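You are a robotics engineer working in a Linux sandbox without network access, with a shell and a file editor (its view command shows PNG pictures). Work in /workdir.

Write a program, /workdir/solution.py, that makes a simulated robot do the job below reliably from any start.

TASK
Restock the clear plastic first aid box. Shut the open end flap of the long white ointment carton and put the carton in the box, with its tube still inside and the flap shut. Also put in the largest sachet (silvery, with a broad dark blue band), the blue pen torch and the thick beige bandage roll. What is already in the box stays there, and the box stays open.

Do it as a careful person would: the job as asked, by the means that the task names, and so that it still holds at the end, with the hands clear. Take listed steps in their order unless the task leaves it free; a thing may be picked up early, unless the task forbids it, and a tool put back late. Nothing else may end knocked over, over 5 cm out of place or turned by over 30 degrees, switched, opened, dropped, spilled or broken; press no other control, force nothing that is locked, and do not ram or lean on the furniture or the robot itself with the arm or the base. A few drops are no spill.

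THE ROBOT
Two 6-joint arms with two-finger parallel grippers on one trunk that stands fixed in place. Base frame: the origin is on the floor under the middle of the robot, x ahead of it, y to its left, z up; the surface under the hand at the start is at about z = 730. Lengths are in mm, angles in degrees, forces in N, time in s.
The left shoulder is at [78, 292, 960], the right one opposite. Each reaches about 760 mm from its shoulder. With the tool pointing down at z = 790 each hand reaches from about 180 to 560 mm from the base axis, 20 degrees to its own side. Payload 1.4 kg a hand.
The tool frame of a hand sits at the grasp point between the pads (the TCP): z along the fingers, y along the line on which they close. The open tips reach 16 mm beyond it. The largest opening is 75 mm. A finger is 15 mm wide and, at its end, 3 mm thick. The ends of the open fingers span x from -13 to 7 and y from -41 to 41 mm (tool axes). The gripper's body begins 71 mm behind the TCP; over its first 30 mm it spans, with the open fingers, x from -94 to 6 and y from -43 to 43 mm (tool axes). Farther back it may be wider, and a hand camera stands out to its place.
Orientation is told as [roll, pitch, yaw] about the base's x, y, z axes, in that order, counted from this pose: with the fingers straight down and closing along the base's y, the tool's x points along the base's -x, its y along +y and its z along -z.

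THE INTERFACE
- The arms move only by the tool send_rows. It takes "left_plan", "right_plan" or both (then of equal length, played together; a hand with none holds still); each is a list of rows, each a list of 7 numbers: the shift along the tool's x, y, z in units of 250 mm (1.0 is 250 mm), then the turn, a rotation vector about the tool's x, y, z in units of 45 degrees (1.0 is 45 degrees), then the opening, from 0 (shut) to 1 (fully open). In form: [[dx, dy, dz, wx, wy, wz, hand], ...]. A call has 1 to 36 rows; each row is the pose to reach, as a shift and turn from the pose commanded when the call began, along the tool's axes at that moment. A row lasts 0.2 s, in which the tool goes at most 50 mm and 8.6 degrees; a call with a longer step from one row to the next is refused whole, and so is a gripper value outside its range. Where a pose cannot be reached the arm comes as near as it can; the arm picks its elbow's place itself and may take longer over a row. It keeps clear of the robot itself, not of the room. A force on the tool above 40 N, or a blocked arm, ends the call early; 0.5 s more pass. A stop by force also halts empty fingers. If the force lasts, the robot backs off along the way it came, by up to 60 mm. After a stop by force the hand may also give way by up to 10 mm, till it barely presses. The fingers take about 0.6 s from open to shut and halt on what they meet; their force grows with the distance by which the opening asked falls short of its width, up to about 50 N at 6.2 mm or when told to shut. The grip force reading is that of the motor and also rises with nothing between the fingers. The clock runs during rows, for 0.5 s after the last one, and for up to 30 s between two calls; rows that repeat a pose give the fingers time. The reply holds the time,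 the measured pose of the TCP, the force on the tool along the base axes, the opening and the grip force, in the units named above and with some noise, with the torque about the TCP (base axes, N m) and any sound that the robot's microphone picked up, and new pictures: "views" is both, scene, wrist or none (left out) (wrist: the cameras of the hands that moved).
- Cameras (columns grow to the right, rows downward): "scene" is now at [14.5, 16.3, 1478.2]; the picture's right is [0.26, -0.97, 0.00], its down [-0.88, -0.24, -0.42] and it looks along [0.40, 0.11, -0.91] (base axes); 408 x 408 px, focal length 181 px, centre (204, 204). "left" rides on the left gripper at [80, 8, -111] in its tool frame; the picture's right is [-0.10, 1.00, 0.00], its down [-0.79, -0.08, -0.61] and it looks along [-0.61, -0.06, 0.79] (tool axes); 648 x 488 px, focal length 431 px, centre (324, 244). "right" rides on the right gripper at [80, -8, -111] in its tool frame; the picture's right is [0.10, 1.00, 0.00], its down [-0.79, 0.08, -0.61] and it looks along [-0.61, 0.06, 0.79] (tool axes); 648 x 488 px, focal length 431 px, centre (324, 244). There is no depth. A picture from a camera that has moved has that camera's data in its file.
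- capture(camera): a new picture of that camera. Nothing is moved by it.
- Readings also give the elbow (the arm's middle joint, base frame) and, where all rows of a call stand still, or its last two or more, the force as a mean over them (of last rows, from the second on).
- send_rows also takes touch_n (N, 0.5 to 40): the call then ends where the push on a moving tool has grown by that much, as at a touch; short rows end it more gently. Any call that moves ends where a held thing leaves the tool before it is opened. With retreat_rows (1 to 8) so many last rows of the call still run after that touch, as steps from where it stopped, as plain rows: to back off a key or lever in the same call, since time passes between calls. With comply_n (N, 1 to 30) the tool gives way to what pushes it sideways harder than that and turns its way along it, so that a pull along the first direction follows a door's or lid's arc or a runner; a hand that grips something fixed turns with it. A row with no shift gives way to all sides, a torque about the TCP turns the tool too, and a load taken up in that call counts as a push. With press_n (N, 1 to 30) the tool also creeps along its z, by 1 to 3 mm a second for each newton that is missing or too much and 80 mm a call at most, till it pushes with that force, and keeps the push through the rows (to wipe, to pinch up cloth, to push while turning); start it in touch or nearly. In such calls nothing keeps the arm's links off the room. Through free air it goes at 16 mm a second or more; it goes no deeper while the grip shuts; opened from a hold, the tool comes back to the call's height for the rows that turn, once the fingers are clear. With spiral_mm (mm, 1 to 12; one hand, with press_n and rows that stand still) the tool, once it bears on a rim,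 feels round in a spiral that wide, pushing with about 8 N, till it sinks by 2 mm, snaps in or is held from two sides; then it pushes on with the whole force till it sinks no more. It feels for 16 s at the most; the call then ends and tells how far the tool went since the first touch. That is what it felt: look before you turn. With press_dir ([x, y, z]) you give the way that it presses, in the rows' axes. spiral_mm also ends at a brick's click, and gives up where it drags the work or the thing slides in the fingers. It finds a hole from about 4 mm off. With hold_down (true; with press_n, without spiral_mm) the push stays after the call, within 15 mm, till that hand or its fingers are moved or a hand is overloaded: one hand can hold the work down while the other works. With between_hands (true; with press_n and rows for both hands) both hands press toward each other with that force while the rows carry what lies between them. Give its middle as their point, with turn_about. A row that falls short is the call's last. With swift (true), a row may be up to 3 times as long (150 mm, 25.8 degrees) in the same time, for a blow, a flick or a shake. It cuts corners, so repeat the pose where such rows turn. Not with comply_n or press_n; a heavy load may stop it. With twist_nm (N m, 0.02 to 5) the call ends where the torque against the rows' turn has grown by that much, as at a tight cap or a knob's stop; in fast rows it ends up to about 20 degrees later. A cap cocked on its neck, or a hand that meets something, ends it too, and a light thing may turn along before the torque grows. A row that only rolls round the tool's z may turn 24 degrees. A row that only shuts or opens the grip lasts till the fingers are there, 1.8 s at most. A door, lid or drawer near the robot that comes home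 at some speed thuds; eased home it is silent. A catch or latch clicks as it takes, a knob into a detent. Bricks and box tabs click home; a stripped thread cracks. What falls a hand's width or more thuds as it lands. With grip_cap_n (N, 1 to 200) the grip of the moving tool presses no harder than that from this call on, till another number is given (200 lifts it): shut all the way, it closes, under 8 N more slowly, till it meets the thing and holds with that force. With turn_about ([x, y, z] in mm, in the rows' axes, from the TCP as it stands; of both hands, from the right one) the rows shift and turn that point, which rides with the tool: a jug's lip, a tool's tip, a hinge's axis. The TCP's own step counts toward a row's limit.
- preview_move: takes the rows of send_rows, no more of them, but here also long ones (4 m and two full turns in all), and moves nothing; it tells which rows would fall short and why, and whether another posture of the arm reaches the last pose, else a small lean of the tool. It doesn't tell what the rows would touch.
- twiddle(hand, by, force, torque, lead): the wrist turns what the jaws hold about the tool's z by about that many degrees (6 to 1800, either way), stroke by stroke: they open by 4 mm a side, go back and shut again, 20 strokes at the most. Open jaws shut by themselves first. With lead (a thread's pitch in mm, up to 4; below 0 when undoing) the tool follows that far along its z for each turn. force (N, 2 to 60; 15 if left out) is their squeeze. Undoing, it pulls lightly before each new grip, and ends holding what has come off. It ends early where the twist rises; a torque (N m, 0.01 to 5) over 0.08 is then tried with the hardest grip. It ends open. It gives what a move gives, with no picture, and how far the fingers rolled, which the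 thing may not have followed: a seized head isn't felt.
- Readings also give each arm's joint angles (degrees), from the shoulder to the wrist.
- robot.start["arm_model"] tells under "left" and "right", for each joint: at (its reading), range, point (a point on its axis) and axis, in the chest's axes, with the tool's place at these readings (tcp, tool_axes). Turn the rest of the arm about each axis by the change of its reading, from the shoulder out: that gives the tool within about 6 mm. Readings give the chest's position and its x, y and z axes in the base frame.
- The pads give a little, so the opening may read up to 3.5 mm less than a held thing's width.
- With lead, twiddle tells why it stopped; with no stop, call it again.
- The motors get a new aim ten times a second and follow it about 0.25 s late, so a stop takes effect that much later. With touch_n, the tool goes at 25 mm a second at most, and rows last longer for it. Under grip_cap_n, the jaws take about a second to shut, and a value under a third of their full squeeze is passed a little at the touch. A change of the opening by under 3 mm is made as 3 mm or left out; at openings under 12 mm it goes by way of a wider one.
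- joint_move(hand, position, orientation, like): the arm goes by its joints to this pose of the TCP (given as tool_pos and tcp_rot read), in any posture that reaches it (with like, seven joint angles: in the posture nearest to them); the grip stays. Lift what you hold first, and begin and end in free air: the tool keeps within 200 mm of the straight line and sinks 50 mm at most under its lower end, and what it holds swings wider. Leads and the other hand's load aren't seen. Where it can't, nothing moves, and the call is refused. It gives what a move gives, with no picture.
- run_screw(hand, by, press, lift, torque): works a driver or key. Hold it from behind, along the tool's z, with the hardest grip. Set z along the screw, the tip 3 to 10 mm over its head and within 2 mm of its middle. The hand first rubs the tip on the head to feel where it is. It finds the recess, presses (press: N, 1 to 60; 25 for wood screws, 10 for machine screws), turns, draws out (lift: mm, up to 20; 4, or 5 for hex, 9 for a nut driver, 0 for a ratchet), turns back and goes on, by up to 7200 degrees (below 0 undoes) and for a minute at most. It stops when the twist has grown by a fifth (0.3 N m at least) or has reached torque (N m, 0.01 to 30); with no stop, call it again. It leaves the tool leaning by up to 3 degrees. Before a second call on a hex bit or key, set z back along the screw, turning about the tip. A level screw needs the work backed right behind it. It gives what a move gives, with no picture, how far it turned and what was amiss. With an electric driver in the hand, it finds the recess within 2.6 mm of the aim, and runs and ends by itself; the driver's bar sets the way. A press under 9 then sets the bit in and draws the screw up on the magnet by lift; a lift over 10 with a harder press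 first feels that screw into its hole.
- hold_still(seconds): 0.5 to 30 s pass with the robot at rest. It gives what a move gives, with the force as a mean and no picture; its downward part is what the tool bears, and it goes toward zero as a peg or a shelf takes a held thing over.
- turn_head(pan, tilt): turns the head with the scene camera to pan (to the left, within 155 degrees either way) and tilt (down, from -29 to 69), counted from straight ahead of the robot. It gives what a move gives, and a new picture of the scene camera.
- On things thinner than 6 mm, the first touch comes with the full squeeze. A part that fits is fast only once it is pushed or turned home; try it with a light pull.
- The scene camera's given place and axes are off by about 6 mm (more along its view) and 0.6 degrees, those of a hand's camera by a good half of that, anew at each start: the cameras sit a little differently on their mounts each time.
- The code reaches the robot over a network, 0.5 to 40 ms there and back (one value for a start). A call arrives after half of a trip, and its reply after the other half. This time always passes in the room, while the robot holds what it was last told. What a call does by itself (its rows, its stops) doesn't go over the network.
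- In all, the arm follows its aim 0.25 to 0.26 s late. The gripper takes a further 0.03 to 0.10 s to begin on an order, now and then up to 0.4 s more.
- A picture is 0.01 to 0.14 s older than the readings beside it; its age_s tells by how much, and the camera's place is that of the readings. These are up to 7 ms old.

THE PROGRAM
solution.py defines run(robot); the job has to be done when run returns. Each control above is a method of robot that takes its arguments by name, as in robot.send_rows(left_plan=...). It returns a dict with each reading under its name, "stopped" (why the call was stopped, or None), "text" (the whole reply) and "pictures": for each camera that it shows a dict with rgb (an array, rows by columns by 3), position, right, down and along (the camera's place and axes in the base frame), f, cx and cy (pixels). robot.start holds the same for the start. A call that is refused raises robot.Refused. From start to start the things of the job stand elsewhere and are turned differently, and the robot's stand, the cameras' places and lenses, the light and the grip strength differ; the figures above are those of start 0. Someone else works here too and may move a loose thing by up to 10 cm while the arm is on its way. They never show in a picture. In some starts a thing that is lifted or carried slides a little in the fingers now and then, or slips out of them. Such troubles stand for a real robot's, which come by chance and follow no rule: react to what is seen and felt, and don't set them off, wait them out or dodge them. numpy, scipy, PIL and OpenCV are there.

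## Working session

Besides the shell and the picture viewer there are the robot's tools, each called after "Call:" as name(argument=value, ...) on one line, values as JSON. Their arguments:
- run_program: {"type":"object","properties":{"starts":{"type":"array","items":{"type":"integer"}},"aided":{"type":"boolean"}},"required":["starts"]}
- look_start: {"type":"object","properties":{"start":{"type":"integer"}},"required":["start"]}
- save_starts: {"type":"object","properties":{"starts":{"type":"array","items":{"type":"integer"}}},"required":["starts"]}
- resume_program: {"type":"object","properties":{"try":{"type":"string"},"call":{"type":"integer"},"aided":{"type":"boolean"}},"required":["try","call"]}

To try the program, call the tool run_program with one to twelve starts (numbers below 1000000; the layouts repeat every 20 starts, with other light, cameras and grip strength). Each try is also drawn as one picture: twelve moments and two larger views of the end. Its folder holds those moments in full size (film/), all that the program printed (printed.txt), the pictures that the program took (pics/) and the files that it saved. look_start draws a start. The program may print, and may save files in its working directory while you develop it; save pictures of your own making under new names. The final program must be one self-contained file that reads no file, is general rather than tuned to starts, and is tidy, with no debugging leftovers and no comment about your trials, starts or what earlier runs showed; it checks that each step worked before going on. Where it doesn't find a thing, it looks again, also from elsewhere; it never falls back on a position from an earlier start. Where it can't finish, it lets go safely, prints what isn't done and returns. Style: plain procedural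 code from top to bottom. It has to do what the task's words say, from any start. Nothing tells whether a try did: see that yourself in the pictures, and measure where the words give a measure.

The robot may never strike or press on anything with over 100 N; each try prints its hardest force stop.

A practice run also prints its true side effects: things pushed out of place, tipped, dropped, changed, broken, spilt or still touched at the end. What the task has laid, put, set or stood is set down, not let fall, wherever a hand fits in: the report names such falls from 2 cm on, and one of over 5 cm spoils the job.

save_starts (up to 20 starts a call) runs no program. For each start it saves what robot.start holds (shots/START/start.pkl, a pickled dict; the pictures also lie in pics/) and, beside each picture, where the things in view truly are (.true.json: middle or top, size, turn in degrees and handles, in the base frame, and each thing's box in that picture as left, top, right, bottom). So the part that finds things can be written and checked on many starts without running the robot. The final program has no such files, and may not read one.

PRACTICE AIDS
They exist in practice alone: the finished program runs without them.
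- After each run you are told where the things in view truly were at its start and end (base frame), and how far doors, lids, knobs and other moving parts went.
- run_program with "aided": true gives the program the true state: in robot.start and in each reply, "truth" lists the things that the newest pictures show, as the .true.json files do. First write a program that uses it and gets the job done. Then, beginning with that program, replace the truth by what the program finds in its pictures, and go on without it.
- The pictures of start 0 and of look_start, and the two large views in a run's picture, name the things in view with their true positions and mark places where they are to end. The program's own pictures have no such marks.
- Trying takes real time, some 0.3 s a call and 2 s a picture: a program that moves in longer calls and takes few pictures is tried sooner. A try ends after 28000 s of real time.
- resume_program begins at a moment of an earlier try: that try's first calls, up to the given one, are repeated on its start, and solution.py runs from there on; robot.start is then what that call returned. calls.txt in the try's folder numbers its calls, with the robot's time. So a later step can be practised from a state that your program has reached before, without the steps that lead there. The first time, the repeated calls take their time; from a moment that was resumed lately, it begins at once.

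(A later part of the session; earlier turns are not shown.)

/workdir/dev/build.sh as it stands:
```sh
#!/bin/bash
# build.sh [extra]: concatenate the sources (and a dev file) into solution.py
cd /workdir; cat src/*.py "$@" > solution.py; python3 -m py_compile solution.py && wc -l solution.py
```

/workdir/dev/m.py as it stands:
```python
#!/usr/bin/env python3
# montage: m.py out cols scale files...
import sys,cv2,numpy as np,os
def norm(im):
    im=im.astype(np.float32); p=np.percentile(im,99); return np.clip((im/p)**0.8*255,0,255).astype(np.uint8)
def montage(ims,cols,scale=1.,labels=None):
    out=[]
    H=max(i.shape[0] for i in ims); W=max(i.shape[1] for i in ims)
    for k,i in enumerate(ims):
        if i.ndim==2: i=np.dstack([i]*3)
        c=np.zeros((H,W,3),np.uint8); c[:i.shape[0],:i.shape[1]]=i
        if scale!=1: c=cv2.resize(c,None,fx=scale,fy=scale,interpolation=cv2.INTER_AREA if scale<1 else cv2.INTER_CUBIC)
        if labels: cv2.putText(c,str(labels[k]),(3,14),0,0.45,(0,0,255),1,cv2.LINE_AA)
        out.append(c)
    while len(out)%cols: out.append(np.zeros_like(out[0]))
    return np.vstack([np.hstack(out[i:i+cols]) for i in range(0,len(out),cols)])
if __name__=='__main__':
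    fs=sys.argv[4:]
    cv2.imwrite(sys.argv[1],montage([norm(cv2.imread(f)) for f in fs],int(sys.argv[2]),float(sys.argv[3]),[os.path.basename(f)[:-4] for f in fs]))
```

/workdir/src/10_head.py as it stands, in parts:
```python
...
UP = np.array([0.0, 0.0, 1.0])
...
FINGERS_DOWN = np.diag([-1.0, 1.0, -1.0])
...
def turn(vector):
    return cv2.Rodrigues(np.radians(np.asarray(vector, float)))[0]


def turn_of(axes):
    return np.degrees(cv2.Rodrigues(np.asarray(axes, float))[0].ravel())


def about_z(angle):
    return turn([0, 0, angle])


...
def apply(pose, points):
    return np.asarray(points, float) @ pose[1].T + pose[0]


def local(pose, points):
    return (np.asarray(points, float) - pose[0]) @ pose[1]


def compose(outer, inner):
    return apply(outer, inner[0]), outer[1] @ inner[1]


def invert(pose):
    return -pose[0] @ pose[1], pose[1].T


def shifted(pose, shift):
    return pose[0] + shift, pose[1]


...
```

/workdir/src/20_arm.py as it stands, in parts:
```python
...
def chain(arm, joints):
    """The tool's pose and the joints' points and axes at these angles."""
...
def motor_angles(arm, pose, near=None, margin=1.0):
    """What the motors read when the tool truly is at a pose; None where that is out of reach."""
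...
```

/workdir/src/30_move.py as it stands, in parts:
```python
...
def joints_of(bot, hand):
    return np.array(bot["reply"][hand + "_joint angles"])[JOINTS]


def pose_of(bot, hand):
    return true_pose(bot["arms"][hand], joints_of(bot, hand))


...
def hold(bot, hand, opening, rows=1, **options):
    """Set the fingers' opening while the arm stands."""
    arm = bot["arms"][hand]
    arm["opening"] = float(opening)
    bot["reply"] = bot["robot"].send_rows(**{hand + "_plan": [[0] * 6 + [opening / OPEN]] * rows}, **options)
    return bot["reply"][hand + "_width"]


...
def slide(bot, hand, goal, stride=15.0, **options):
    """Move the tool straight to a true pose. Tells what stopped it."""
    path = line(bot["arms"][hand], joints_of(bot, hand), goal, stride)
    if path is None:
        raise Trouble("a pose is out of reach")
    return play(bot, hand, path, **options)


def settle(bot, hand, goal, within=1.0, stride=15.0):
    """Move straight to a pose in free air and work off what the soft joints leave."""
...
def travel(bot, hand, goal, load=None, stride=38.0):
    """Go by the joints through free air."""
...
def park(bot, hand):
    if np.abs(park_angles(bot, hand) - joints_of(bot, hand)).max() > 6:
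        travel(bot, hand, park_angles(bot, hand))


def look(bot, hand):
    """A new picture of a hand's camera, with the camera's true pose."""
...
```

Call:
run_program(starts=[0,2], aided=true)

```text
start 0: the program ran to its end; ended at 77 s after 52 calls; force stops 0; side effects: none; picture: runs/008_start0/film.png
truly, at the start (base frame, mm): carton flap middle [283.0, 47.0, 758.0], turned to 100.0 degrees (shut 0.0, open 150.0); ointment carton middle [334.0, 96.0, 742.0], turned -136.0 degrees; first aid box middle [492.0, 18.0, 770.0], turned -44.0 degrees; rehydration salts sachet middle [469.0, 187.0, 732.0]; pen torch middle [257.0, -93.0, 738.0], turned -53.0 degrees; crepe bandage middle [409.0, -129.0, 750.0]; torch key middle [271.0, -112.0, 748.0], slid to -0.0 (shut 0.0, open 2.0); surgical tape roll middle [402.0, -6.0, 757.0], turned 45.0 degrees; blister pack middle [198.0, -226.0, 732.0], turned -45.0 degrees; bottle cap middle [432.0, -15.0, 750.0], turned 46.0 degrees; antiseptic bottle middle [460.0, -43.0, 750.0], turned 46.0 degrees; gauze bandage middle [467.0, 51.0, 751.0]; gauze swab middle [480.0, 18.0, 757.0], its own corners [[437.0, -2.0, 769.0], [500.0, -26.0, 751.0], [525.0, 37.0, 750.0], [463.0, 62.0, 771.0]], 100% lying open; clear plastic bag middle [502.0, 35.0, 761.0]; first aid lid middle [492.0, 18.0, 736.0], turned 136.0 degrees; cotton wool roll middle [547.0, 71.0, 753.0]
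truly, at the end (base frame, mm): carton flap middle [283.0, 47.0, 758.0], turned to 100.0 degrees (shut 0.0, open 150.0); ointment carton middle [334.0, 96.0, 742.0], turned -136.0 degrees; first aid box middle [492.0, 18.0, 770.0], turned -44.0 degrees; rehydration salts sachet middle [469.0, 187.0, 732.0]; pen torch middle [257.0, -93.0, 738.0], turned -53.0 degrees; crepe bandage middle [409.0, -129.0, 750.0]; Wednesday lid middle [180.0, -420.0, 754.0], turned to -0.0 degrees (shut 0.0, open 125.0); Thursday lid middle [199.0, -438.0, 754.0], turned to -0.0 degrees (shut 0.0, open 125.0); Friday lid middle [218.0, -455.0, 754.0], turned to -0.0 degrees (shut 0.0, open 125.0); pill box middle [199.0, -437.0, 741.0], turned -43.0 degrees; Saturday lid middle [237.0, -473.0, 754.0], turned to -0.0 degrees (shut 0.0, open 125.0); blister pack middle [198.0, -226.0, 732.0], turned -45.0 degrees; Sunday lid middle [256.0, -491.0, 754.0], turned to -0.0 degrees (shut 0.0, open 125.0); torch key middle [271.0, -112.0, 748.0], slid to -0.0 (shut 0.0, open 2.0); capsule dish middle [64.0, -495.0, 740.0], turned -45.0 degrees; steel gallipot middle [180.0, -569.0, 748.0], turned -45.0 degrees
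truly, parts that move: carton flap turns from 0 (shut) to 150 (open) degrees: 100 at the start, 100 to 100 on the way, 100 at the end; torch key slides from 0 (shut) to 2 (open) mm: -0 at the start, -0 to -0 on the way, -0 at the end; Thursday lid turns from 0 (shut) to 125 (open) degrees: -0 at the start, -0 to -0 on the way, -0 at the end; Friday lid turns from 0 (shut) to 125 (open) degrees: -0 at the start, -0 to -0 on the way, -0 at the end; Saturday lid turns from 0 (shut) to 125 (open) degrees: -0 at the start, -0 to -0 on the way, -0 at the end; Sunday lid turns from 0 (shut) to 125 (open) degrees: -0 at the start, -0 to -0 on the way, -0 at the end; Tuesday lid turns from 0 (shut) to 125 (open) degrees: -0 at the start, -0 to -0 on the way, -0 at the end; Monday lid turns from 0 (shut) to 125 (open) degrees: -0 at the start, -0 to -0 on the way, -0 at the end
[ 470.  720.   64.   62.  647.  899.   19.   91.  120.  650.  855.  495.  426.  997.  991.  436.  965.  574.  608.  560.  767.  965.   57. 1022.] True 4.938373224012506
open carton (array([334.5,  94.5, 730. ]), -137.0, 0.83, 1.0)
sachet (array([469.1, 185.1, 730. ]), -138.0, 0.86, 1.0)
torch (array([254.2, -93.9, 730. ]), -53.0, 0.93, 1.0)
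bandage (array([ 409.4, -132.2,  730. ]), -29.0, 0.7, 1.0)
box (array([488. ,  15.5, 730. ]), 135.5, 0.61, 1.0)
True /workdir/runs/008_start0

start 2: the program ran to its end; ended at 71 s after 52 calls; force stops 0; side effects: none; picture: runs/008_start2/film.png
truly, at the start (base frame, mm): carton flap middle [217.0, 233.0, 758.0], turned to 100.0 degrees (shut 0.0, open 150.0); ointment carton middle [218.0, 304.0, 742.0], turned -91.0 degrees; first aid box middle [386.0, 361.0, 770.0], turned 1.0 degrees; rehydration salts sachet middle [250.0, 464.0, 732.0]; pen torch middle [214.0, 31.0, 738.0], turned -87.0 degrees; crepe bandage middle [430.0, 198.0, 750.0]; cotton wool roll middle [387.0, 438.0, 753.0]; clear plastic bag middle [380.0, 379.0, 761.0]; gauze bandage middle [344.0, 367.0, 751.0]; gauze swab middle [377.0, 352.0, 757.0], its own corners [[360.0, 307.0, 769.0], [422.0, 335.0, 751.0], [395.0, 397.0, 750.0], [333.0, 371.0, 771.0]], 100% lying open; blister pack middle [350.0, -20.0, 732.0], turned 0.0 degrees; first aid lid middle [386.0, 360.0, 736.0], turned -179.0 degrees; surgical tape roll middle [339.0, 280.0, 757.0], turned 90.0 degrees; bottle cap middle [366.0, 295.0, 750.0], turned 91.0 degrees; antiseptic bottle middle [405.0, 295.0, 750.0], turned 91.0 degrees; blister pack middle [345.0, -160.0, 732.0], turned 14.0 degrees
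truly, at the end (base frame, mm): carton flap middle [217.0, 233.0, 758.0], turned to 100.0 degrees (shut 0.0, open 150.0); ointment carton middle [218.0, 304.0, 742.0], turned -91.0 degrees; first aid box middle [386.0, 361.0, 770.0], turned 1.0 degrees; rehydration salts sachet middle [250.0, 464.0, 732.0]; pen torch middle [214.0, 31.0, 738.0], turned -87.0 degrees; crepe bandage middle [430.0, 198.0, 750.0]; hand gel pump bottle pump middle [212.0, -475.0, 928.0], slid to -0.0 (shut 0.0, open 13.0); lid middle [305.0, -440.0, 859.0], turned 80.0 degrees; hand gel pump bottle middle [210.0, -465.0, 818.0], turned 100.0 degrees; rubber stamp middle [200.0, -375.0, 769.0], turned 80.0 degrees; lid middle [210.0, -570.0, 940.0], turned 100.0 degrees; medicine bottle middle [305.0, -440.0, 798.0], turned 80.0 degrees; surgical tape roll middle [339.0, 280.0, 757.0], turned 90.0 degrees; gauze bandage middle [344.0, 367.0, 751.0]; inspection card middle [305.0, -335.0, 730.0], its own corners [[252.0, -378.0, 730.0], [362.0, -372.0, 730.0], [358.0, -292.0, 730.0], [248.0, -298.0, 730.0]], 100% lying open; gauze swab middle [377.0, 352.0, 757.0], its own corners [[360.0, 307.0, 769.0], [422.0, 335.0, 751.0], [395.0, 397.0, 750.0], [333.0, 371.0, 771.0]], 100% lying open
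truly, parts that move: carton flap turns from 0 (shut) to 150 (open) degrees: 100 at the start, 100 to 100 on the way, 100 at the end; hand gel pump bottle pump slides from 0 (shut) to 13 (open) mm: -0 at the start, -0 to -0 on the way, -0 at the end; tweezer arm turns from 0 (shut) to 2 (open) degrees: -0 at the start, -0 to -0 on the way, -0 at the end; torch key slides from 0 (shut) to 2 (open) mm: -0 at the start, -0 to -0 on the way, -0 at the end; Monday lid turns from 0 (shut) to 125 (open) degrees: -0 at the start, -0 to -0 on the way, -0 at the end; Tuesday lid turns from 0 (shut) to 125 (open) degrees: -0 at the start, -0 to -0 on the way, -0 at the end; Wednesday lid turns from 0 (shut) to 125 (open) degrees: -0 at the start, -0 to -0 on the way, -0 at the end; Thursday lid turns from 0 (shut) to 125 (open) degrees: -0 at the start, -0 to -0 on the way, -0 at the end
[752.  84.  28.   7.  83. 643.  68.  99.  63.  97.  85.  50. 258. 399. 290. 433. 261. 484. 339. 470. 666. 698. 765. 636.] True 0.012853146678652505
open carton (array([213.8, 305. , 730. ]), -92.0, 0.75, 1.0)
sachet (array([245.7, 467.4, 730. ]), -93.0, 0.85, 1.0)
torch (array([207. ,  31.1, 730. ]), -87.5, 0.91, 1.0)
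bandage (array([424.4, 197.3, 730. ]), -163.5, 0.74, 1.0)
box (array([380., 360., 730.]), 0.5, 0.72, 1.0)
True /workdir/runs/008_start2
```

```bash
cd /workdir; cat runs/008_start*/printed.txt; tail -n 3 runs/008_start*/calls.txt
```

```text
[ 470.  720.   64.   62.  647.  899.   19.   91.  120.  650.  855.  495.  426.  997.  991.  436.  965.  574.  608.  560.  767.  965.   57. 1022.] True 4.938373224012506
open carton (array([334.5,  94.5, 730. ]), -137.0, 0.83, 1.0)
sachet (array([469.1, 185.1, 730. ]), -138.0, 0.86, 1.0)
torch (array([254.2, -93.9, 730. ]), -53.0, 0.93, 1.0)
bandage (array([ 409.4, -132.2,  730. ]), -29.0, 0.7, 1.0)
box (array([488. ,  15.5, 730. ]), 135.5, 0.61, 1.0)
True /workdir/runs/008_start0
[752.  84.  28.   7.  83. 643.  68.  99.  63.  97.  85.  50. 258. 399. 290. 433. 261. 484. 339. 470. 666. 698. 765. 636.] True 0.012853146678652505
open carton (array([213.8, 305. , 730. ]), -92.0, 0.75, 1.0)
sachet (array([245.7, 467.4, 730. ]), -93.0, 0.85, 1.0)
torch (array([207. ,  31.1, 730. ]), -87.5, 0.91, 1.0)
bandage (array([424.4, 197.3, 730. ]), -163.5, 0.74, 1.0)
box (array([380., 360., 730.]), 0.5, 0.72, 1.0)
True /workdir/runs/008_start2
==> runs/008_start0/calls.txt <==
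50 68.0 s send_rows
51 68.0 s capture
52 76.5 s send_rows

==> runs/008_start2/calls.txt <==
50 62.2 s send_rows
51 62.2 s capture
52 70.6 s send_rows
```

```bash
cd /workdir && cat > dev/h.py <<'E'
import pickle,os
np.set_printoptions(suppress=True,precision=1,linewidth=170)
def resume(robot,path):
    C=pickle.load(open(path,'rb'))
    return {'robot':robot,'reply':robot.start,'arms':C['arms']},C
def say(bot,hand,tag,frame=None):
    r=bot['reply']; p=pose_of(bot,hand); F=np.array(r[hand+'_wrist_force']); pos=p[0]
    if frame is not None: pos=local(frame,pos); F=F@frame[1]
    extra=[l for l in r['text'].split('\n') if not any(l.startswith(k) for k in('clock','left_','right_','chest','head','truth'))]
    print(tag,'pos',pos,'F',F,'w',r[hand+'_width'],'g',r[hand+'_finger_force'],'|',r['stopped'],' '.join(extra)[:160])
E
cat > dev/x4.py <<'E'
def run(robot):
    bot,C=resume(robot,'/workdir/runs/008_start0/cal.pkl'); c=C['F']['open carton']['pose']
    H,P='left','right'
    grip=compose(c,(np.array([-30,0,21.]),turn([0,-18,0])@FINGERS_DOWN))
    bot['arms'][H]['opening']=55
    travel(bot,H,motor_angles(bot['arms'][H],shifted(grip,90*UP)))
    settle(bot,H,shifted(grip,30*UP)); look(bot,H); slide(bot,H,grip,8); say(bot,H,'down',c)
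    hold(bot,H,0,grip_cap_n=10); say(bot,H,'grip',c); print(bot['reply']['text'])
    best=None
    for flip in(90,-90):
        axes=turn([0,28,0])@about_z(flip)@FINGERS_DOWN
        q=motor_angles(bot['arms'][P],compose(c,(np.array([80,0,40.]),axes)),margin=3)
        print(flip,q)
        if q is not None and (best is None or abs(q[5])<abs(best[1][5])): best=(axes,q,flip)
    axes=best[0]; lead=np.sign((axes.T@[-1,0,0])[1])
    corner=np.array([0.5,3*lead,16])
    def at(x,z): return compose(c,(np.array([x,0,z])-axes@corner,axes))
    hold(bot,P,0)
    travel(bot,P,motor_angles(bot['arms'][P],shifted(at(85,45),70*UP)))
    settle(bot,P,at(76,42)); look(bot,P); say(bot,P,'over',c)
    for a in(100,75,50,25,10):
        slide(bot,P,at(59+17*np.sin(np.radians(a)),25-17*np.cos(np.radians(a))),5); say(bot,P,'arc%d'%a,c)
        print('   tip',local(c,apply(pose_of(bot,P),corner)))
        if a==50: look(bot,P)
    arm=bot['arms'][P]; q=joints_of(bot,P)
    for k in range(10):
        d=invert((np.zeros(3),pose_of(bot,P)[1]))[1]@(c[1]@[-1.5,0,0])
        bot['reply']=robot.send_rows(right_plan=[np.r_[d/250,0,0,0,0].tolist()]); say(bot,P,'push',c); say(bot,H,'     H',c)
        if 'click' in bot['reply']['text']: break
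    look(bot,P); look(bot,H)
    arm['told']=joints_of(bot,P)
    slide(bot,P,at(85,12)); look(bot,P); slide(bot,P,at(100,90)); hold(bot,H,55); slide(bot,H,shifted(grip,100*UP)); look(bot,H)
E
dev/build.sh dev/h.py dev/x4.py
```

```text
722 solution.py
```

Call:
resume_program(try="008_start0", call=52)

```text
start 0: the program ran to its end; ended at 115 s after 39 calls; force stops 0; side effects: none; picture: runs/009_start0/film.png
truly, at the start (base frame, mm): carton flap middle [283.0, 47.0, 758.0], turned to 100.0 degrees (shut 0.0, open 150.0); ointment carton middle [334.0, 96.0, 742.0], turned -136.0 degrees; first aid box middle [492.0, 18.0, 770.0], turned -44.0 degrees; rehydration salts sachet middle [469.0, 187.0, 732.0]; pen torch middle [257.0, -93.0, 738.0], turned -53.0 degrees; crepe bandage middle [409.0, -129.0, 750.0]; torch key middle [271.0, -112.0, 748.0], slid to -0.0 (shut 0.0, open 2.0); surgical tape roll middle [402.0, -6.0, 757.0], turned 45.0 degrees; blister pack middle [198.0, -226.0, 732.0], turned -45.0 degrees; bottle cap middle [432.0, -15.0, 750.0], turned 46.0 degrees; antiseptic bottle middle [460.0, -43.0, 750.0], turned 46.0 degrees; gauze bandage middle [467.0, 51.0, 751.0]; gauze swab middle [480.0, 18.0, 757.0], its own corners [[437.0, -2.0, 769.0], [500.0, -26.0, 751.0], [525.0, 37.0, 750.0], [463.0, 62.0, 771.0]], 100% lying open; clear plastic bag middle [502.0, 35.0, 761.0]; first aid lid middle [492.0, 18.0, 736.0], turned 136.0 degrees; cotton wool roll middle [547.0, 71.0, 753.0]
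truly, at the end (base frame, mm): carton flap middle [282.0, 48.0, 758.0], turned to 100.0 degrees (shut 0.0, open 150.0); ointment carton middle [333.0, 97.0, 742.0], turned -136.0 degrees; first aid box middle [492.0, 18.0, 770.0], turned -44.0 degrees; rehydration salts sachet middle [469.0, 187.0, 732.0]; pen torch middle [257.0, -93.0, 738.0], turned -53.0 degrees; crepe bandage middle [409.0, -129.0, 750.0]; surgical tape roll middle [402.0, -6.0, 757.0], turned 45.0 degrees; gauze bandage middle [467.0, 51.0, 751.0]; bottle cap middle [432.0, -15.0, 750.0], turned 46.0 degrees; gauze swab middle [480.0, 18.0, 757.0], its own corners [[437.0, -2.0, 769.0], [500.0, -26.0, 751.0], [525.0, 37.0, 750.0], [463.0, 62.0, 771.0]], 100% lying open; clear plastic bag middle [502.0, 35.0, 761.0]; first aid lid middle [492.0, 18.0, 736.0], turned 136.0 degrees; cotton wool roll middle [547.0, 71.0, 753.0]; antiseptic bottle middle [460.0, -43.0, 750.0], turned 46.0 degrees; blister pack middle [198.0, -226.0, 732.0], turned -45.0 degrees; plaster strip middle [559.0, -103.0, 731.0], its own corners [[481.0, -120.0, 731.0], [542.0, -180.0, 731.0], [636.0, -87.0, 731.0], [575.0, -26.0, 730.0]], 100% lying open
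truly, parts that move: carton flap turns from 0 (shut) to 150 (open) degrees: 100 at the start, 100 to 100 on the way, 100 at the end; torch key slides from 0 (shut) to 2 (open) mm: -0 at the start, -0 to -0 on the way, -0 at the end; Thursday lid turns from 0 (shut) to 125 (open) degrees: -0 at the start, -0 to -0 on the way, -0 at the end; Friday lid turns from 0 (shut) to 125 (open) degrees: -0 at the start, -0 to -0 on the way, -0 at the end; Saturday lid turns from 0 (shut) to 125 (open) degrees: -0 at the start, -0 to -0 on the way, -0 at the end; Sunday lid turns from 0 (shut) to 125 (open) degrees: -0 at the start, -0 to -0 on the way, -0 at the end
s allow a turn about the tool's z of: [190.0, 0.0]
     H pos [-30.1  -2.   21.3] F [ 0.1 -0.1  0.7] w 30.2 g 10.7 | None right joints allow a turn about the tool's z of: [190.0, 0.0]
push pos [90.9  2.3 88.4] F [ 1.8 -0.1  0.7] w 0.0 g 33.0 | None right joints allow a turn about the tool's z of: [190.0, 0.0]
     H pos [-30.1  -2.   21.3] F [ 1.2 -0.7 -0.1] w 30.2 g 10.4 | None right joints allow a turn about the tool's z of: [190.0, 0.0]
push pos [90.2  1.9 88. ] F [3.9 1.  0.5] w 0.0 g 33.6 | None right joints allow a turn about the tool's z of: [190.0, 0.0]
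     H pos [-30.1  -2.   21.3] F [ 0.4 -0.6  2.2] w 30.2 g 11.0 | None right joints allow a turn about the tool's z of: [190.0, 0.0]
push pos [89.2  2.2 87.7] F [2.7 0.7 1.3] w 0.0 g 32.7 | None right joints allow a turn about the tool's z of: [190.0, 0.0]
     H pos [-30.1  -2.   21.3] F [-0.7 -0.4  1.2] w 30.2 g 10.5 | None right joints allow a turn about the tool's z of: [190.0, 0.0]
push pos [85.1  1.  89.3] F [3.2 0.8 0.6] w 0.0 g 32.9 | None right joints allow a turn about the tool's z of: [190.0, 0.0]
     H pos [-30.1  -2.   21.3] F [-0.3 -0.8  0. ] w 30.2 g 10.7 | None right joints allow a turn about the tool's z of: [190.0, 0.0]
push pos [84.5  2.3 89. ] F [4.6 2.3 0.6] w 0.0 g 33.1 | None right joints allow a turn about the tool's z of: [190.0, 0.0]
     H pos [-30.1  -2.   21.3] F [-0.1 -1.3  0.7] w 30.2 g 10.3 | None right joints allow a turn about the tool's z of: [190.0, 0.0]
push pos [83.3  2.5 89.4] F [4.9 1.9 1.5] w 0.0 g 33.0 | None right joints allow a turn about the tool's z of: [190.0, 0.0]
     H pos [-30.1  -2.   21.3] F [-0.1 -0.4  0.6] w 30.2 g 10.1 | None right joints allow a turn about the tool's z of: [190.0, 0.0]
push pos [82.3  2.5 88.6] F [6.3 3.  1.6] w 0.0 g 33.2 | None right joints allow a turn about the tool's z of: [190.0, 0.0]
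     H pos [-30.1  -2.   21.3] F [ 0.7 -1.   0.6] w 30.2 g 10.7 | None right joints allow a turn about the tool's z of: [190.0, 0.0]
push pos [80.1  1.5 89.4] F [3.6 0.8 0.5] w 0.0 g 32.8 | None right joints allow a turn about the tool's z of: [190.0, 0.0]
     H pos [-30.1  -2.   21.3] F [ 0.3 -1.   1.3] w 30.2 g 10.7 | None right joints allow a turn about the tool's z of: [190.0, 0.0]
push pos [78.7  1.6 88.9] F [4.  0.1 0.9] w 0.0 g 32.8 | None right joints allow a turn about the tool's z of: [190.0, 0.0]
     H pos [-30.1  -2.   21.3] F [ 0.  -0.6  0. ] w 30.2 g 10.7 | None right joints allow a turn about the tool's z of: [190.0, 0.0]
```

```bash
cd /workdir && head -c 5000 runs/009_start0/printed.txt | cut -c1-260
```

```text
down pos [-30.7   0.   23.7] F [0.2 0.9 1. ] w 55.0 g 0.1 | None left joints allow a turn about the tool's z of: [0.0, -230.0]
grip pos [-30.1  -2.   21.3] F [ 0.4 -0.8  0.8] w 30.4 g 10.1 | None left joints allow a turn about the tool's z of: [0.0, -230.0]
clock: 89.3
left_tool_pos: [354.7, 119.5, 751.4]
left_tcp_rot: [-0.9, -18.9, -136.5]
left_wrist_force: [-0.8, 0.3, 0.8]
left_mean force: [-0.75, 0.2, 1.16]
left_torque: [0.01, -0.01, -0.04]
left_width: 30.4
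left_finger_force: 10.1
left_joint angles: [29.6, 36.8, 0.0, 110.9, 38.9, 72.2, -108.0]
left_elbow: [215.1, 211.9, 1171.0]
right_tool_pos: [215.4, -329.7, 993.3]
right_tcp_rot: [-1.0, -0.2, -1.6]
right_wrist_force: [2.2, 0.7, 1.2]
right_mean force: [2.01, 0.5, 1.42]
right_torque: [-0.09, -0.02, -0.01]
right_width: 75.0
right_finger_force: 0.1
right_joint angles: [-8.1, -15.7, 0.0, 115.0, 80.3, 90.9, -6.5]
right_elbow: [8.9, -292.9, 1214.1]
left joints allow a turn about the tool's z of: [0.0, -230.0]
chest position: [0.0, -0.1, 960.0]
chest axes: [[1.0, 0.0, 0.0], [0.0, 1.0, 0.0], [0.0, 0.0, 1.0]]
head pan, tilt: [15.0, 65.4]
90 [ 54.4  28.1 132.5  -9.5  95.8 101.3]
-90 [ 69.   32.  124.6  -3.5 102.6 -65.6]
over pos [90.5  1.3 91.3] F [ 0.  -0.4  1.8] w 0.0 g 32.9 | None right hand out of reach, approached as far as the arm can: row 1 (row 1: the arm would meet the robot's body; short by 12.0 mm and 0.0 degrees) right joints all
arc100 pos [90.5  1.3 91.3] F [-0.7 -0.7  1.8] w 0.0 g 32.5 | None right hand out of reach, approached as far as the arm can: row 1 (row 1: the arm would meet the robot's body; short by 4.0 mm and 0.0 degrees) right joints allo
   tip [80.3  1.8 78.6]
arc75 pos [90.5  1.3 91.3] F [-0.6 -0.2  2.5] w 0.0 g 32.7 | None right hand out of reach, approached as far as the arm can: row 1 (row 1: the arm would meet the robot's body; short by 5.0 mm and 0.0 degrees) right joints allo
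   tip [80.3  1.8 78.6]
arc50 pos [90.5  1.3 91.3] F [-0.8 -0.5  1.4] w 0.0 g 33.0 | None right hand out of reach, approached as far as the arm can: row 1 (row 1: the arm would meet the robot's body; short by 6.0 mm and 0.0 degrees) right joints allo
   tip [80.3  1.8 78.6]
arc25 pos [90.5  1.3 91.3] F [-0.   0.1  2.5] w 0.0 g 33.3 | None right hand out of reach, approached as far as the arm can: row 1 (row 1: the arm would meet the robot's body; short by 5.0 mm and 0.0 degrees) right joints allo
   tip [80.3  1.8 78.6]
arc10 pos [90.5  1.3 91.3] F [ 0.7 -0.8  1.6] w 0.0 g 33.2 | None right hand out of reach, approached as far as the arm can: row 1 (row 1: the arm would meet the robot's body; short by 5.0 mm and 0.0 degrees) right joints allo
   tip [80.3  1.8 78.6]
push pos [90.9  2.2 89.4] F [2.8 0.8 2.3] w 0.0 g 32.7 | None right joints allow a turn about the tool's z of: [190.0, 0.0]
     H pos [-30.1  -2.   21.3] F [ 0.1 -0.1  0.7] w 30.2 g 10.7 | None right joints allow a turn about the tool's z of: [190.0, 0.0]
push pos [90.9  2.3 88.4] F [ 1.8 -0.1  0.7] w 0.0 g 33.0 | None right joints allow a turn about the tool's z of: [190.0, 0.0]
     H pos [-30.1  -2.   21.3] F [ 1.2 -0.7 -0.1] w 30.2 g 10.4 | None right joints allow a turn about the tool's z of: [190.0, 0.0]
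push pos [90.2  1.9 88. ] F [3.9 1.  0.5] w 0.0 g 33.6 | None right joints allow a turn about the tool's z of: [190.0, 0.0]
     H pos [-30.1  -2.   21.3] F [ 0.4 -0.6  2.2] w 30.2 g 11.0 | None right joints allow a turn about the tool's z of: [190.0, 0.0]
push pos [89.2  2.2 87.7] F [2.7 0.7 1.3] w 0.0 g 32.7 | None right joints allow a turn about the tool's z of: [190.0, 0.0]
     H pos [-30.1  -2.   21.3] F [-0.7 -0.4  1.2] w 30.2 g 10.5 | None right joints allow a turn about the tool's z of: [190.0, 0.0]
push pos [85.1  1.  89.3] F [3.2 0.8 0.6] w 0.0 g 32.9 | None right joints allow a turn about the tool's z of: [190.0, 0.0]
     H pos [-30.1  -2.   21.3] F [-0.3 -0.8  0. ] w 30.2 g 10.7 | None right joints allow a turn about the tool's z of: [190.0, 0.0]
push pos [84.5  2.3 89. ] F [4.6 2.3 0.6] w 0.0 g 33.1 | None right joints allow a turn about the tool's z of: [190.0, 0.0]
     H pos [-30.1  -2.   21.3] F [-0.1 -1.3  0.7] w 30.2 g 10.3 | None right joints allow a turn about the tool's z of: [190.0, 0.0]
push pos [83.3  2.5 89.4] F [4.9 1.9 1.5] w 0.0 g 33.0 | None right joints allow a turn about the tool's z of: [190.0, 0.0]
     H pos [-30.1  -2.   21.3] F [-0.1 -0.4  0.6] w 30.2 g 10.1 | None right joints allow a turn about the tool's z of: [190.0, 0.0]
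push pos [82.3  2.5 88.6] F [6.3 3.  1.6] w 0.0 g 33.2 | None right joints allow a turn about the tool's z of: [190.0, 0.0]
     H pos [-30.1  -2.   21.3] F [ 0.7 -1.   0.6] w 30.2 g 10.7 | None right joints allow a turn about the tool's z of: [190.0, 0.0]
push pos [80.1  1.5 89.4] F [3.6 0.8 0.5] w 0.0 g 32.8 | None right joints allow a turn about the tool's z of: [190.0, 0.0]
     H pos [-30.1  -2.   21.3] F [ 0.3 -1.   1.3] w 30.2 g 10.7 | None right joints allow a turn about the tool's z of: [190.0, 0.0]
push pos [78.7  1.6 
```

```bash
cd /workdir && ls runs/009_start0 runs/009_start0/film runs/009_start0/pics | head -60; grep -o "over pos.*" runs/009_start0/printed.txt
```

```text
runs/009_start0:
calls.txt
film
film.png
pics
printed.txt
solution.py

runs/009_start0/film:
00_0s.png
01_11s.png
02_16s.png
03_32s.png
04_44s.png
05_53s.png
06_68s.png
07_77s.png
08_89s.png
09_101s.png
10_107s.png
11_115s.png

runs/009_start0/pics:
071_left.json
071_left.png
082_right.json
082_right.png
087_right.json
087_right.png
101_right.json
101_right.png
102_left.json
102_left.png
104_right.json
104_right.png
109_left.json
109_left.png
over pos [90.5  1.3 91.3] F [ 0.  -0.4  1.8] w 0.0 g 32.9 | None right hand out of reach, approached as far as the arm can: row 1 (row 1: the arm would meet the robot's body; short by 12.0 mm and 0.0 degrees) right joints all
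```

View /workdir/runs/009_start0/film.png

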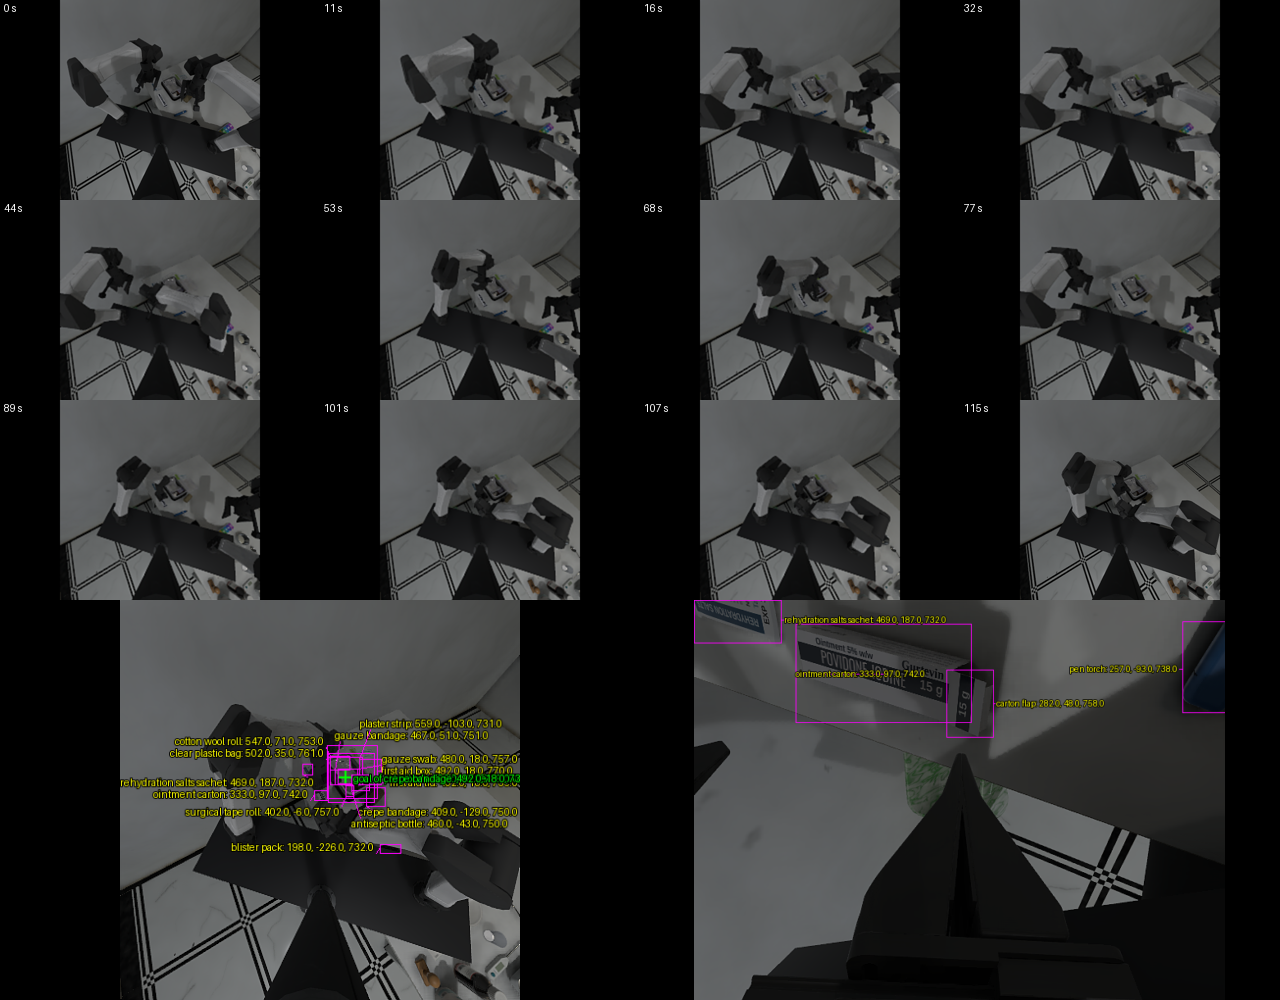

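```bash
cd /workdir && python3 dev/m.py dev/a.png 2 2 runs/009_start0/film/07_77s.png runs/009_start0/film/10_107s.png && cat > dev/x5.py <<'E'
def run(robot):
    bot,C=resume(robot,'/workdir/runs/008_start0/cal.pkl')
    h='right'; arm=bot['arms'][h]; rng=np.random.default_rng(0); log=[]
    park(bot,h); t0=bot['reply']['clock']
    base=chain(arm,arm['told'])[0]
    def rows_for(poses):
        return [np.r_[s[0]/250,turn_of(s[1])/45,1].tolist() for s in [compose(invert(base),p) for p in poses]]
    for k in range(60):
        y=rng.uniform(-330,100); z=rng.uniform(745,900); yaw=rng.uniform(-100,100)+np.degrees(np.arctan2(y+300,200))
        axes=turn(np.r_[rng.uniform(-25,25,2),0])@about_z(yaw)@FINGERS_DOWN
        a=(np.array([330,y,z]),axes); q=motor_angles(arm,a)
        if q is None: continue
        poses=[(np.array([330,y,950.]),axes),a]+[(np.array([x,y,z]),axes) for x in(260,200,140,80)]
        r=robot.preview_move(right_plan=rows_for(poses)); log.append((poses,r['text']))
        if len(log)<4: print(r.keys(),r['text'])
    print(robot.hold_still(seconds=.5)['clock']-t0)
    pickle.dump(log,open('log.pkl','wb'))
E
dev/build.sh dev/h.py dev/x5.py
```

```text
707 solution.py
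```

Call:
resume_program(try="008_start0", call=52)

```text
start 0: the program ran to its end; ended at 79 s after 56 calls; force stops 0; side effects: none; picture: runs/010_start0/film.png
truly, at the start (base frame, mm): carton flap middle [283.0, 47.0, 758.0], turned to 100.0 degrees (shut 0.0, open 150.0); ointment carton middle [334.0, 96.0, 742.0], turned -136.0 degrees; first aid box middle [492.0, 18.0, 770.0], turned -44.0 degrees; rehydration salts sachet middle [469.0, 187.0, 732.0]; pen torch middle [257.0, -93.0, 738.0], turned -53.0 degrees; crepe bandage middle [409.0, -129.0, 750.0]; torch key middle [271.0, -112.0, 748.0], slid to -0.0 (shut 0.0, open 2.0); surgical tape roll middle [402.0, -6.0, 757.0], turned 45.0 degrees; blister pack middle [198.0, -226.0, 732.0], turned -45.0 degrees; bottle cap middle [432.0, -15.0, 750.0], turned 46.0 degrees; antiseptic bottle middle [460.0, -43.0, 750.0], turned 46.0 degrees; gauze bandage middle [467.0, 51.0, 751.0]; gauze swab middle [480.0, 18.0, 757.0], its own corners [[437.0, -2.0, 769.0], [500.0, -26.0, 751.0], [525.0, 37.0, 750.0], [463.0, 62.0, 771.0]], 100% lying open; clear plastic bag middle [502.0, 35.0, 761.0]; first aid lid middle [492.0, 18.0, 736.0], turned 136.0 degrees; cotton wool roll middle [547.0, 71.0, 753.0]
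truly, at the end (base frame, mm): carton flap middle [283.0, 47.0, 758.0], turned to 100.0 degrees (shut 0.0, open 150.0); ointment carton middle [334.0, 96.0, 742.0], turned -136.0 degrees; first aid box middle [492.0, 18.0, 770.0], turned -44.0 degrees; rehydration salts sachet middle [469.0, 187.0, 732.0]; pen torch middle [257.0, -93.0, 738.0], turned -53.0 degrees; crepe bandage middle [409.0, -129.0, 750.0]; Wednesday lid middle [180.0, -420.0, 754.0], turned to -0.0 degrees (shut 0.0, open 125.0); Thursday lid middle [199.0, -438.0, 754.0], turned to -0.0 degrees (shut 0.0, open 125.0); Friday lid middle [218.0, -455.0, 754.0], turned to -0.0 degrees (shut 0.0, open 125.0); pill box middle [199.0, -437.0, 741.0], turned -43.0 degrees; Saturday lid middle [237.0, -473.0, 754.0], turned to -0.0 degrees (shut 0.0, open 125.0); blister pack middle [198.0, -226.0, 732.0], turned -45.0 degrees; Sunday lid middle [256.0, -491.0, 754.0], turned to -0.0 degrees (shut 0.0, open 125.0); torch key middle [271.0, -112.0, 748.0], slid to -0.0 (shut 0.0, open 2.0); capsule dish middle [64.0, -495.0, 740.0], turned -45.0 degrees; steel gallipot middle [180.0, -569.0, 748.0], turned -45.0 degrees
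truly, parts that move: carton flap turns from 0 (shut) to 150 (open) degrees: 100 at the start, 100 to 100 on the way, 100 at the end; torch key slides from 0 (shut) to 2 (open) mm: -0 at the start, -0 to -0 on the way, -0 at the end; Wednesday lid turns from 0 (shut) to 125 (open) degrees: -0 at the start, -0 to -0 on the way, -0 at the end; Thursday lid turns from 0 (shut) to 125 (open) degrees: -0 at the start, -0 to -0 on the way, -0 at the end; Friday lid turns from 0 (shut) to 125 (open) degrees: -0 at the start, -0 to -0 on the way, -0 at the end; Saturday lid turns from 0 (shut) to 125 (open) degrees: -0 at the start, -0 to -0 on the way, -0 at the end; Sunday lid turns from 0 (shut) to 125 (open) degrees: -0 at the start, -0 to -0 on the way, -0 at the end
dict_keys(['stopped', 'text', 'right hand would fall short', 'pictures']) right hand would fall short: row 1, 2, 5, 6 (row 1: joint 4 at its end (1 is at the shoulder); short by 108.0 mm and 18.0 degrees; no clear posture reaches the last pose from here)
dict_keys(['stopped', 'text', 'right hand would fall short', 'pictures']) right hand would fall short: row 4, 5, 6 (row 4: the arm would meet the robot's body; short by 16.0 mm and 0.0 degrees; no clear posture reaches the last pose from here)
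dict_keys(['stopped', 'text', 'right hand would fall short', 'pictures']) right hand would fall short: row 5, 6 (row 5: the arm would meet the robot's body; short by 54.0 mm and 0.0 degrees; no clear posture reaches the last pose from here)
2.700000000000003
```

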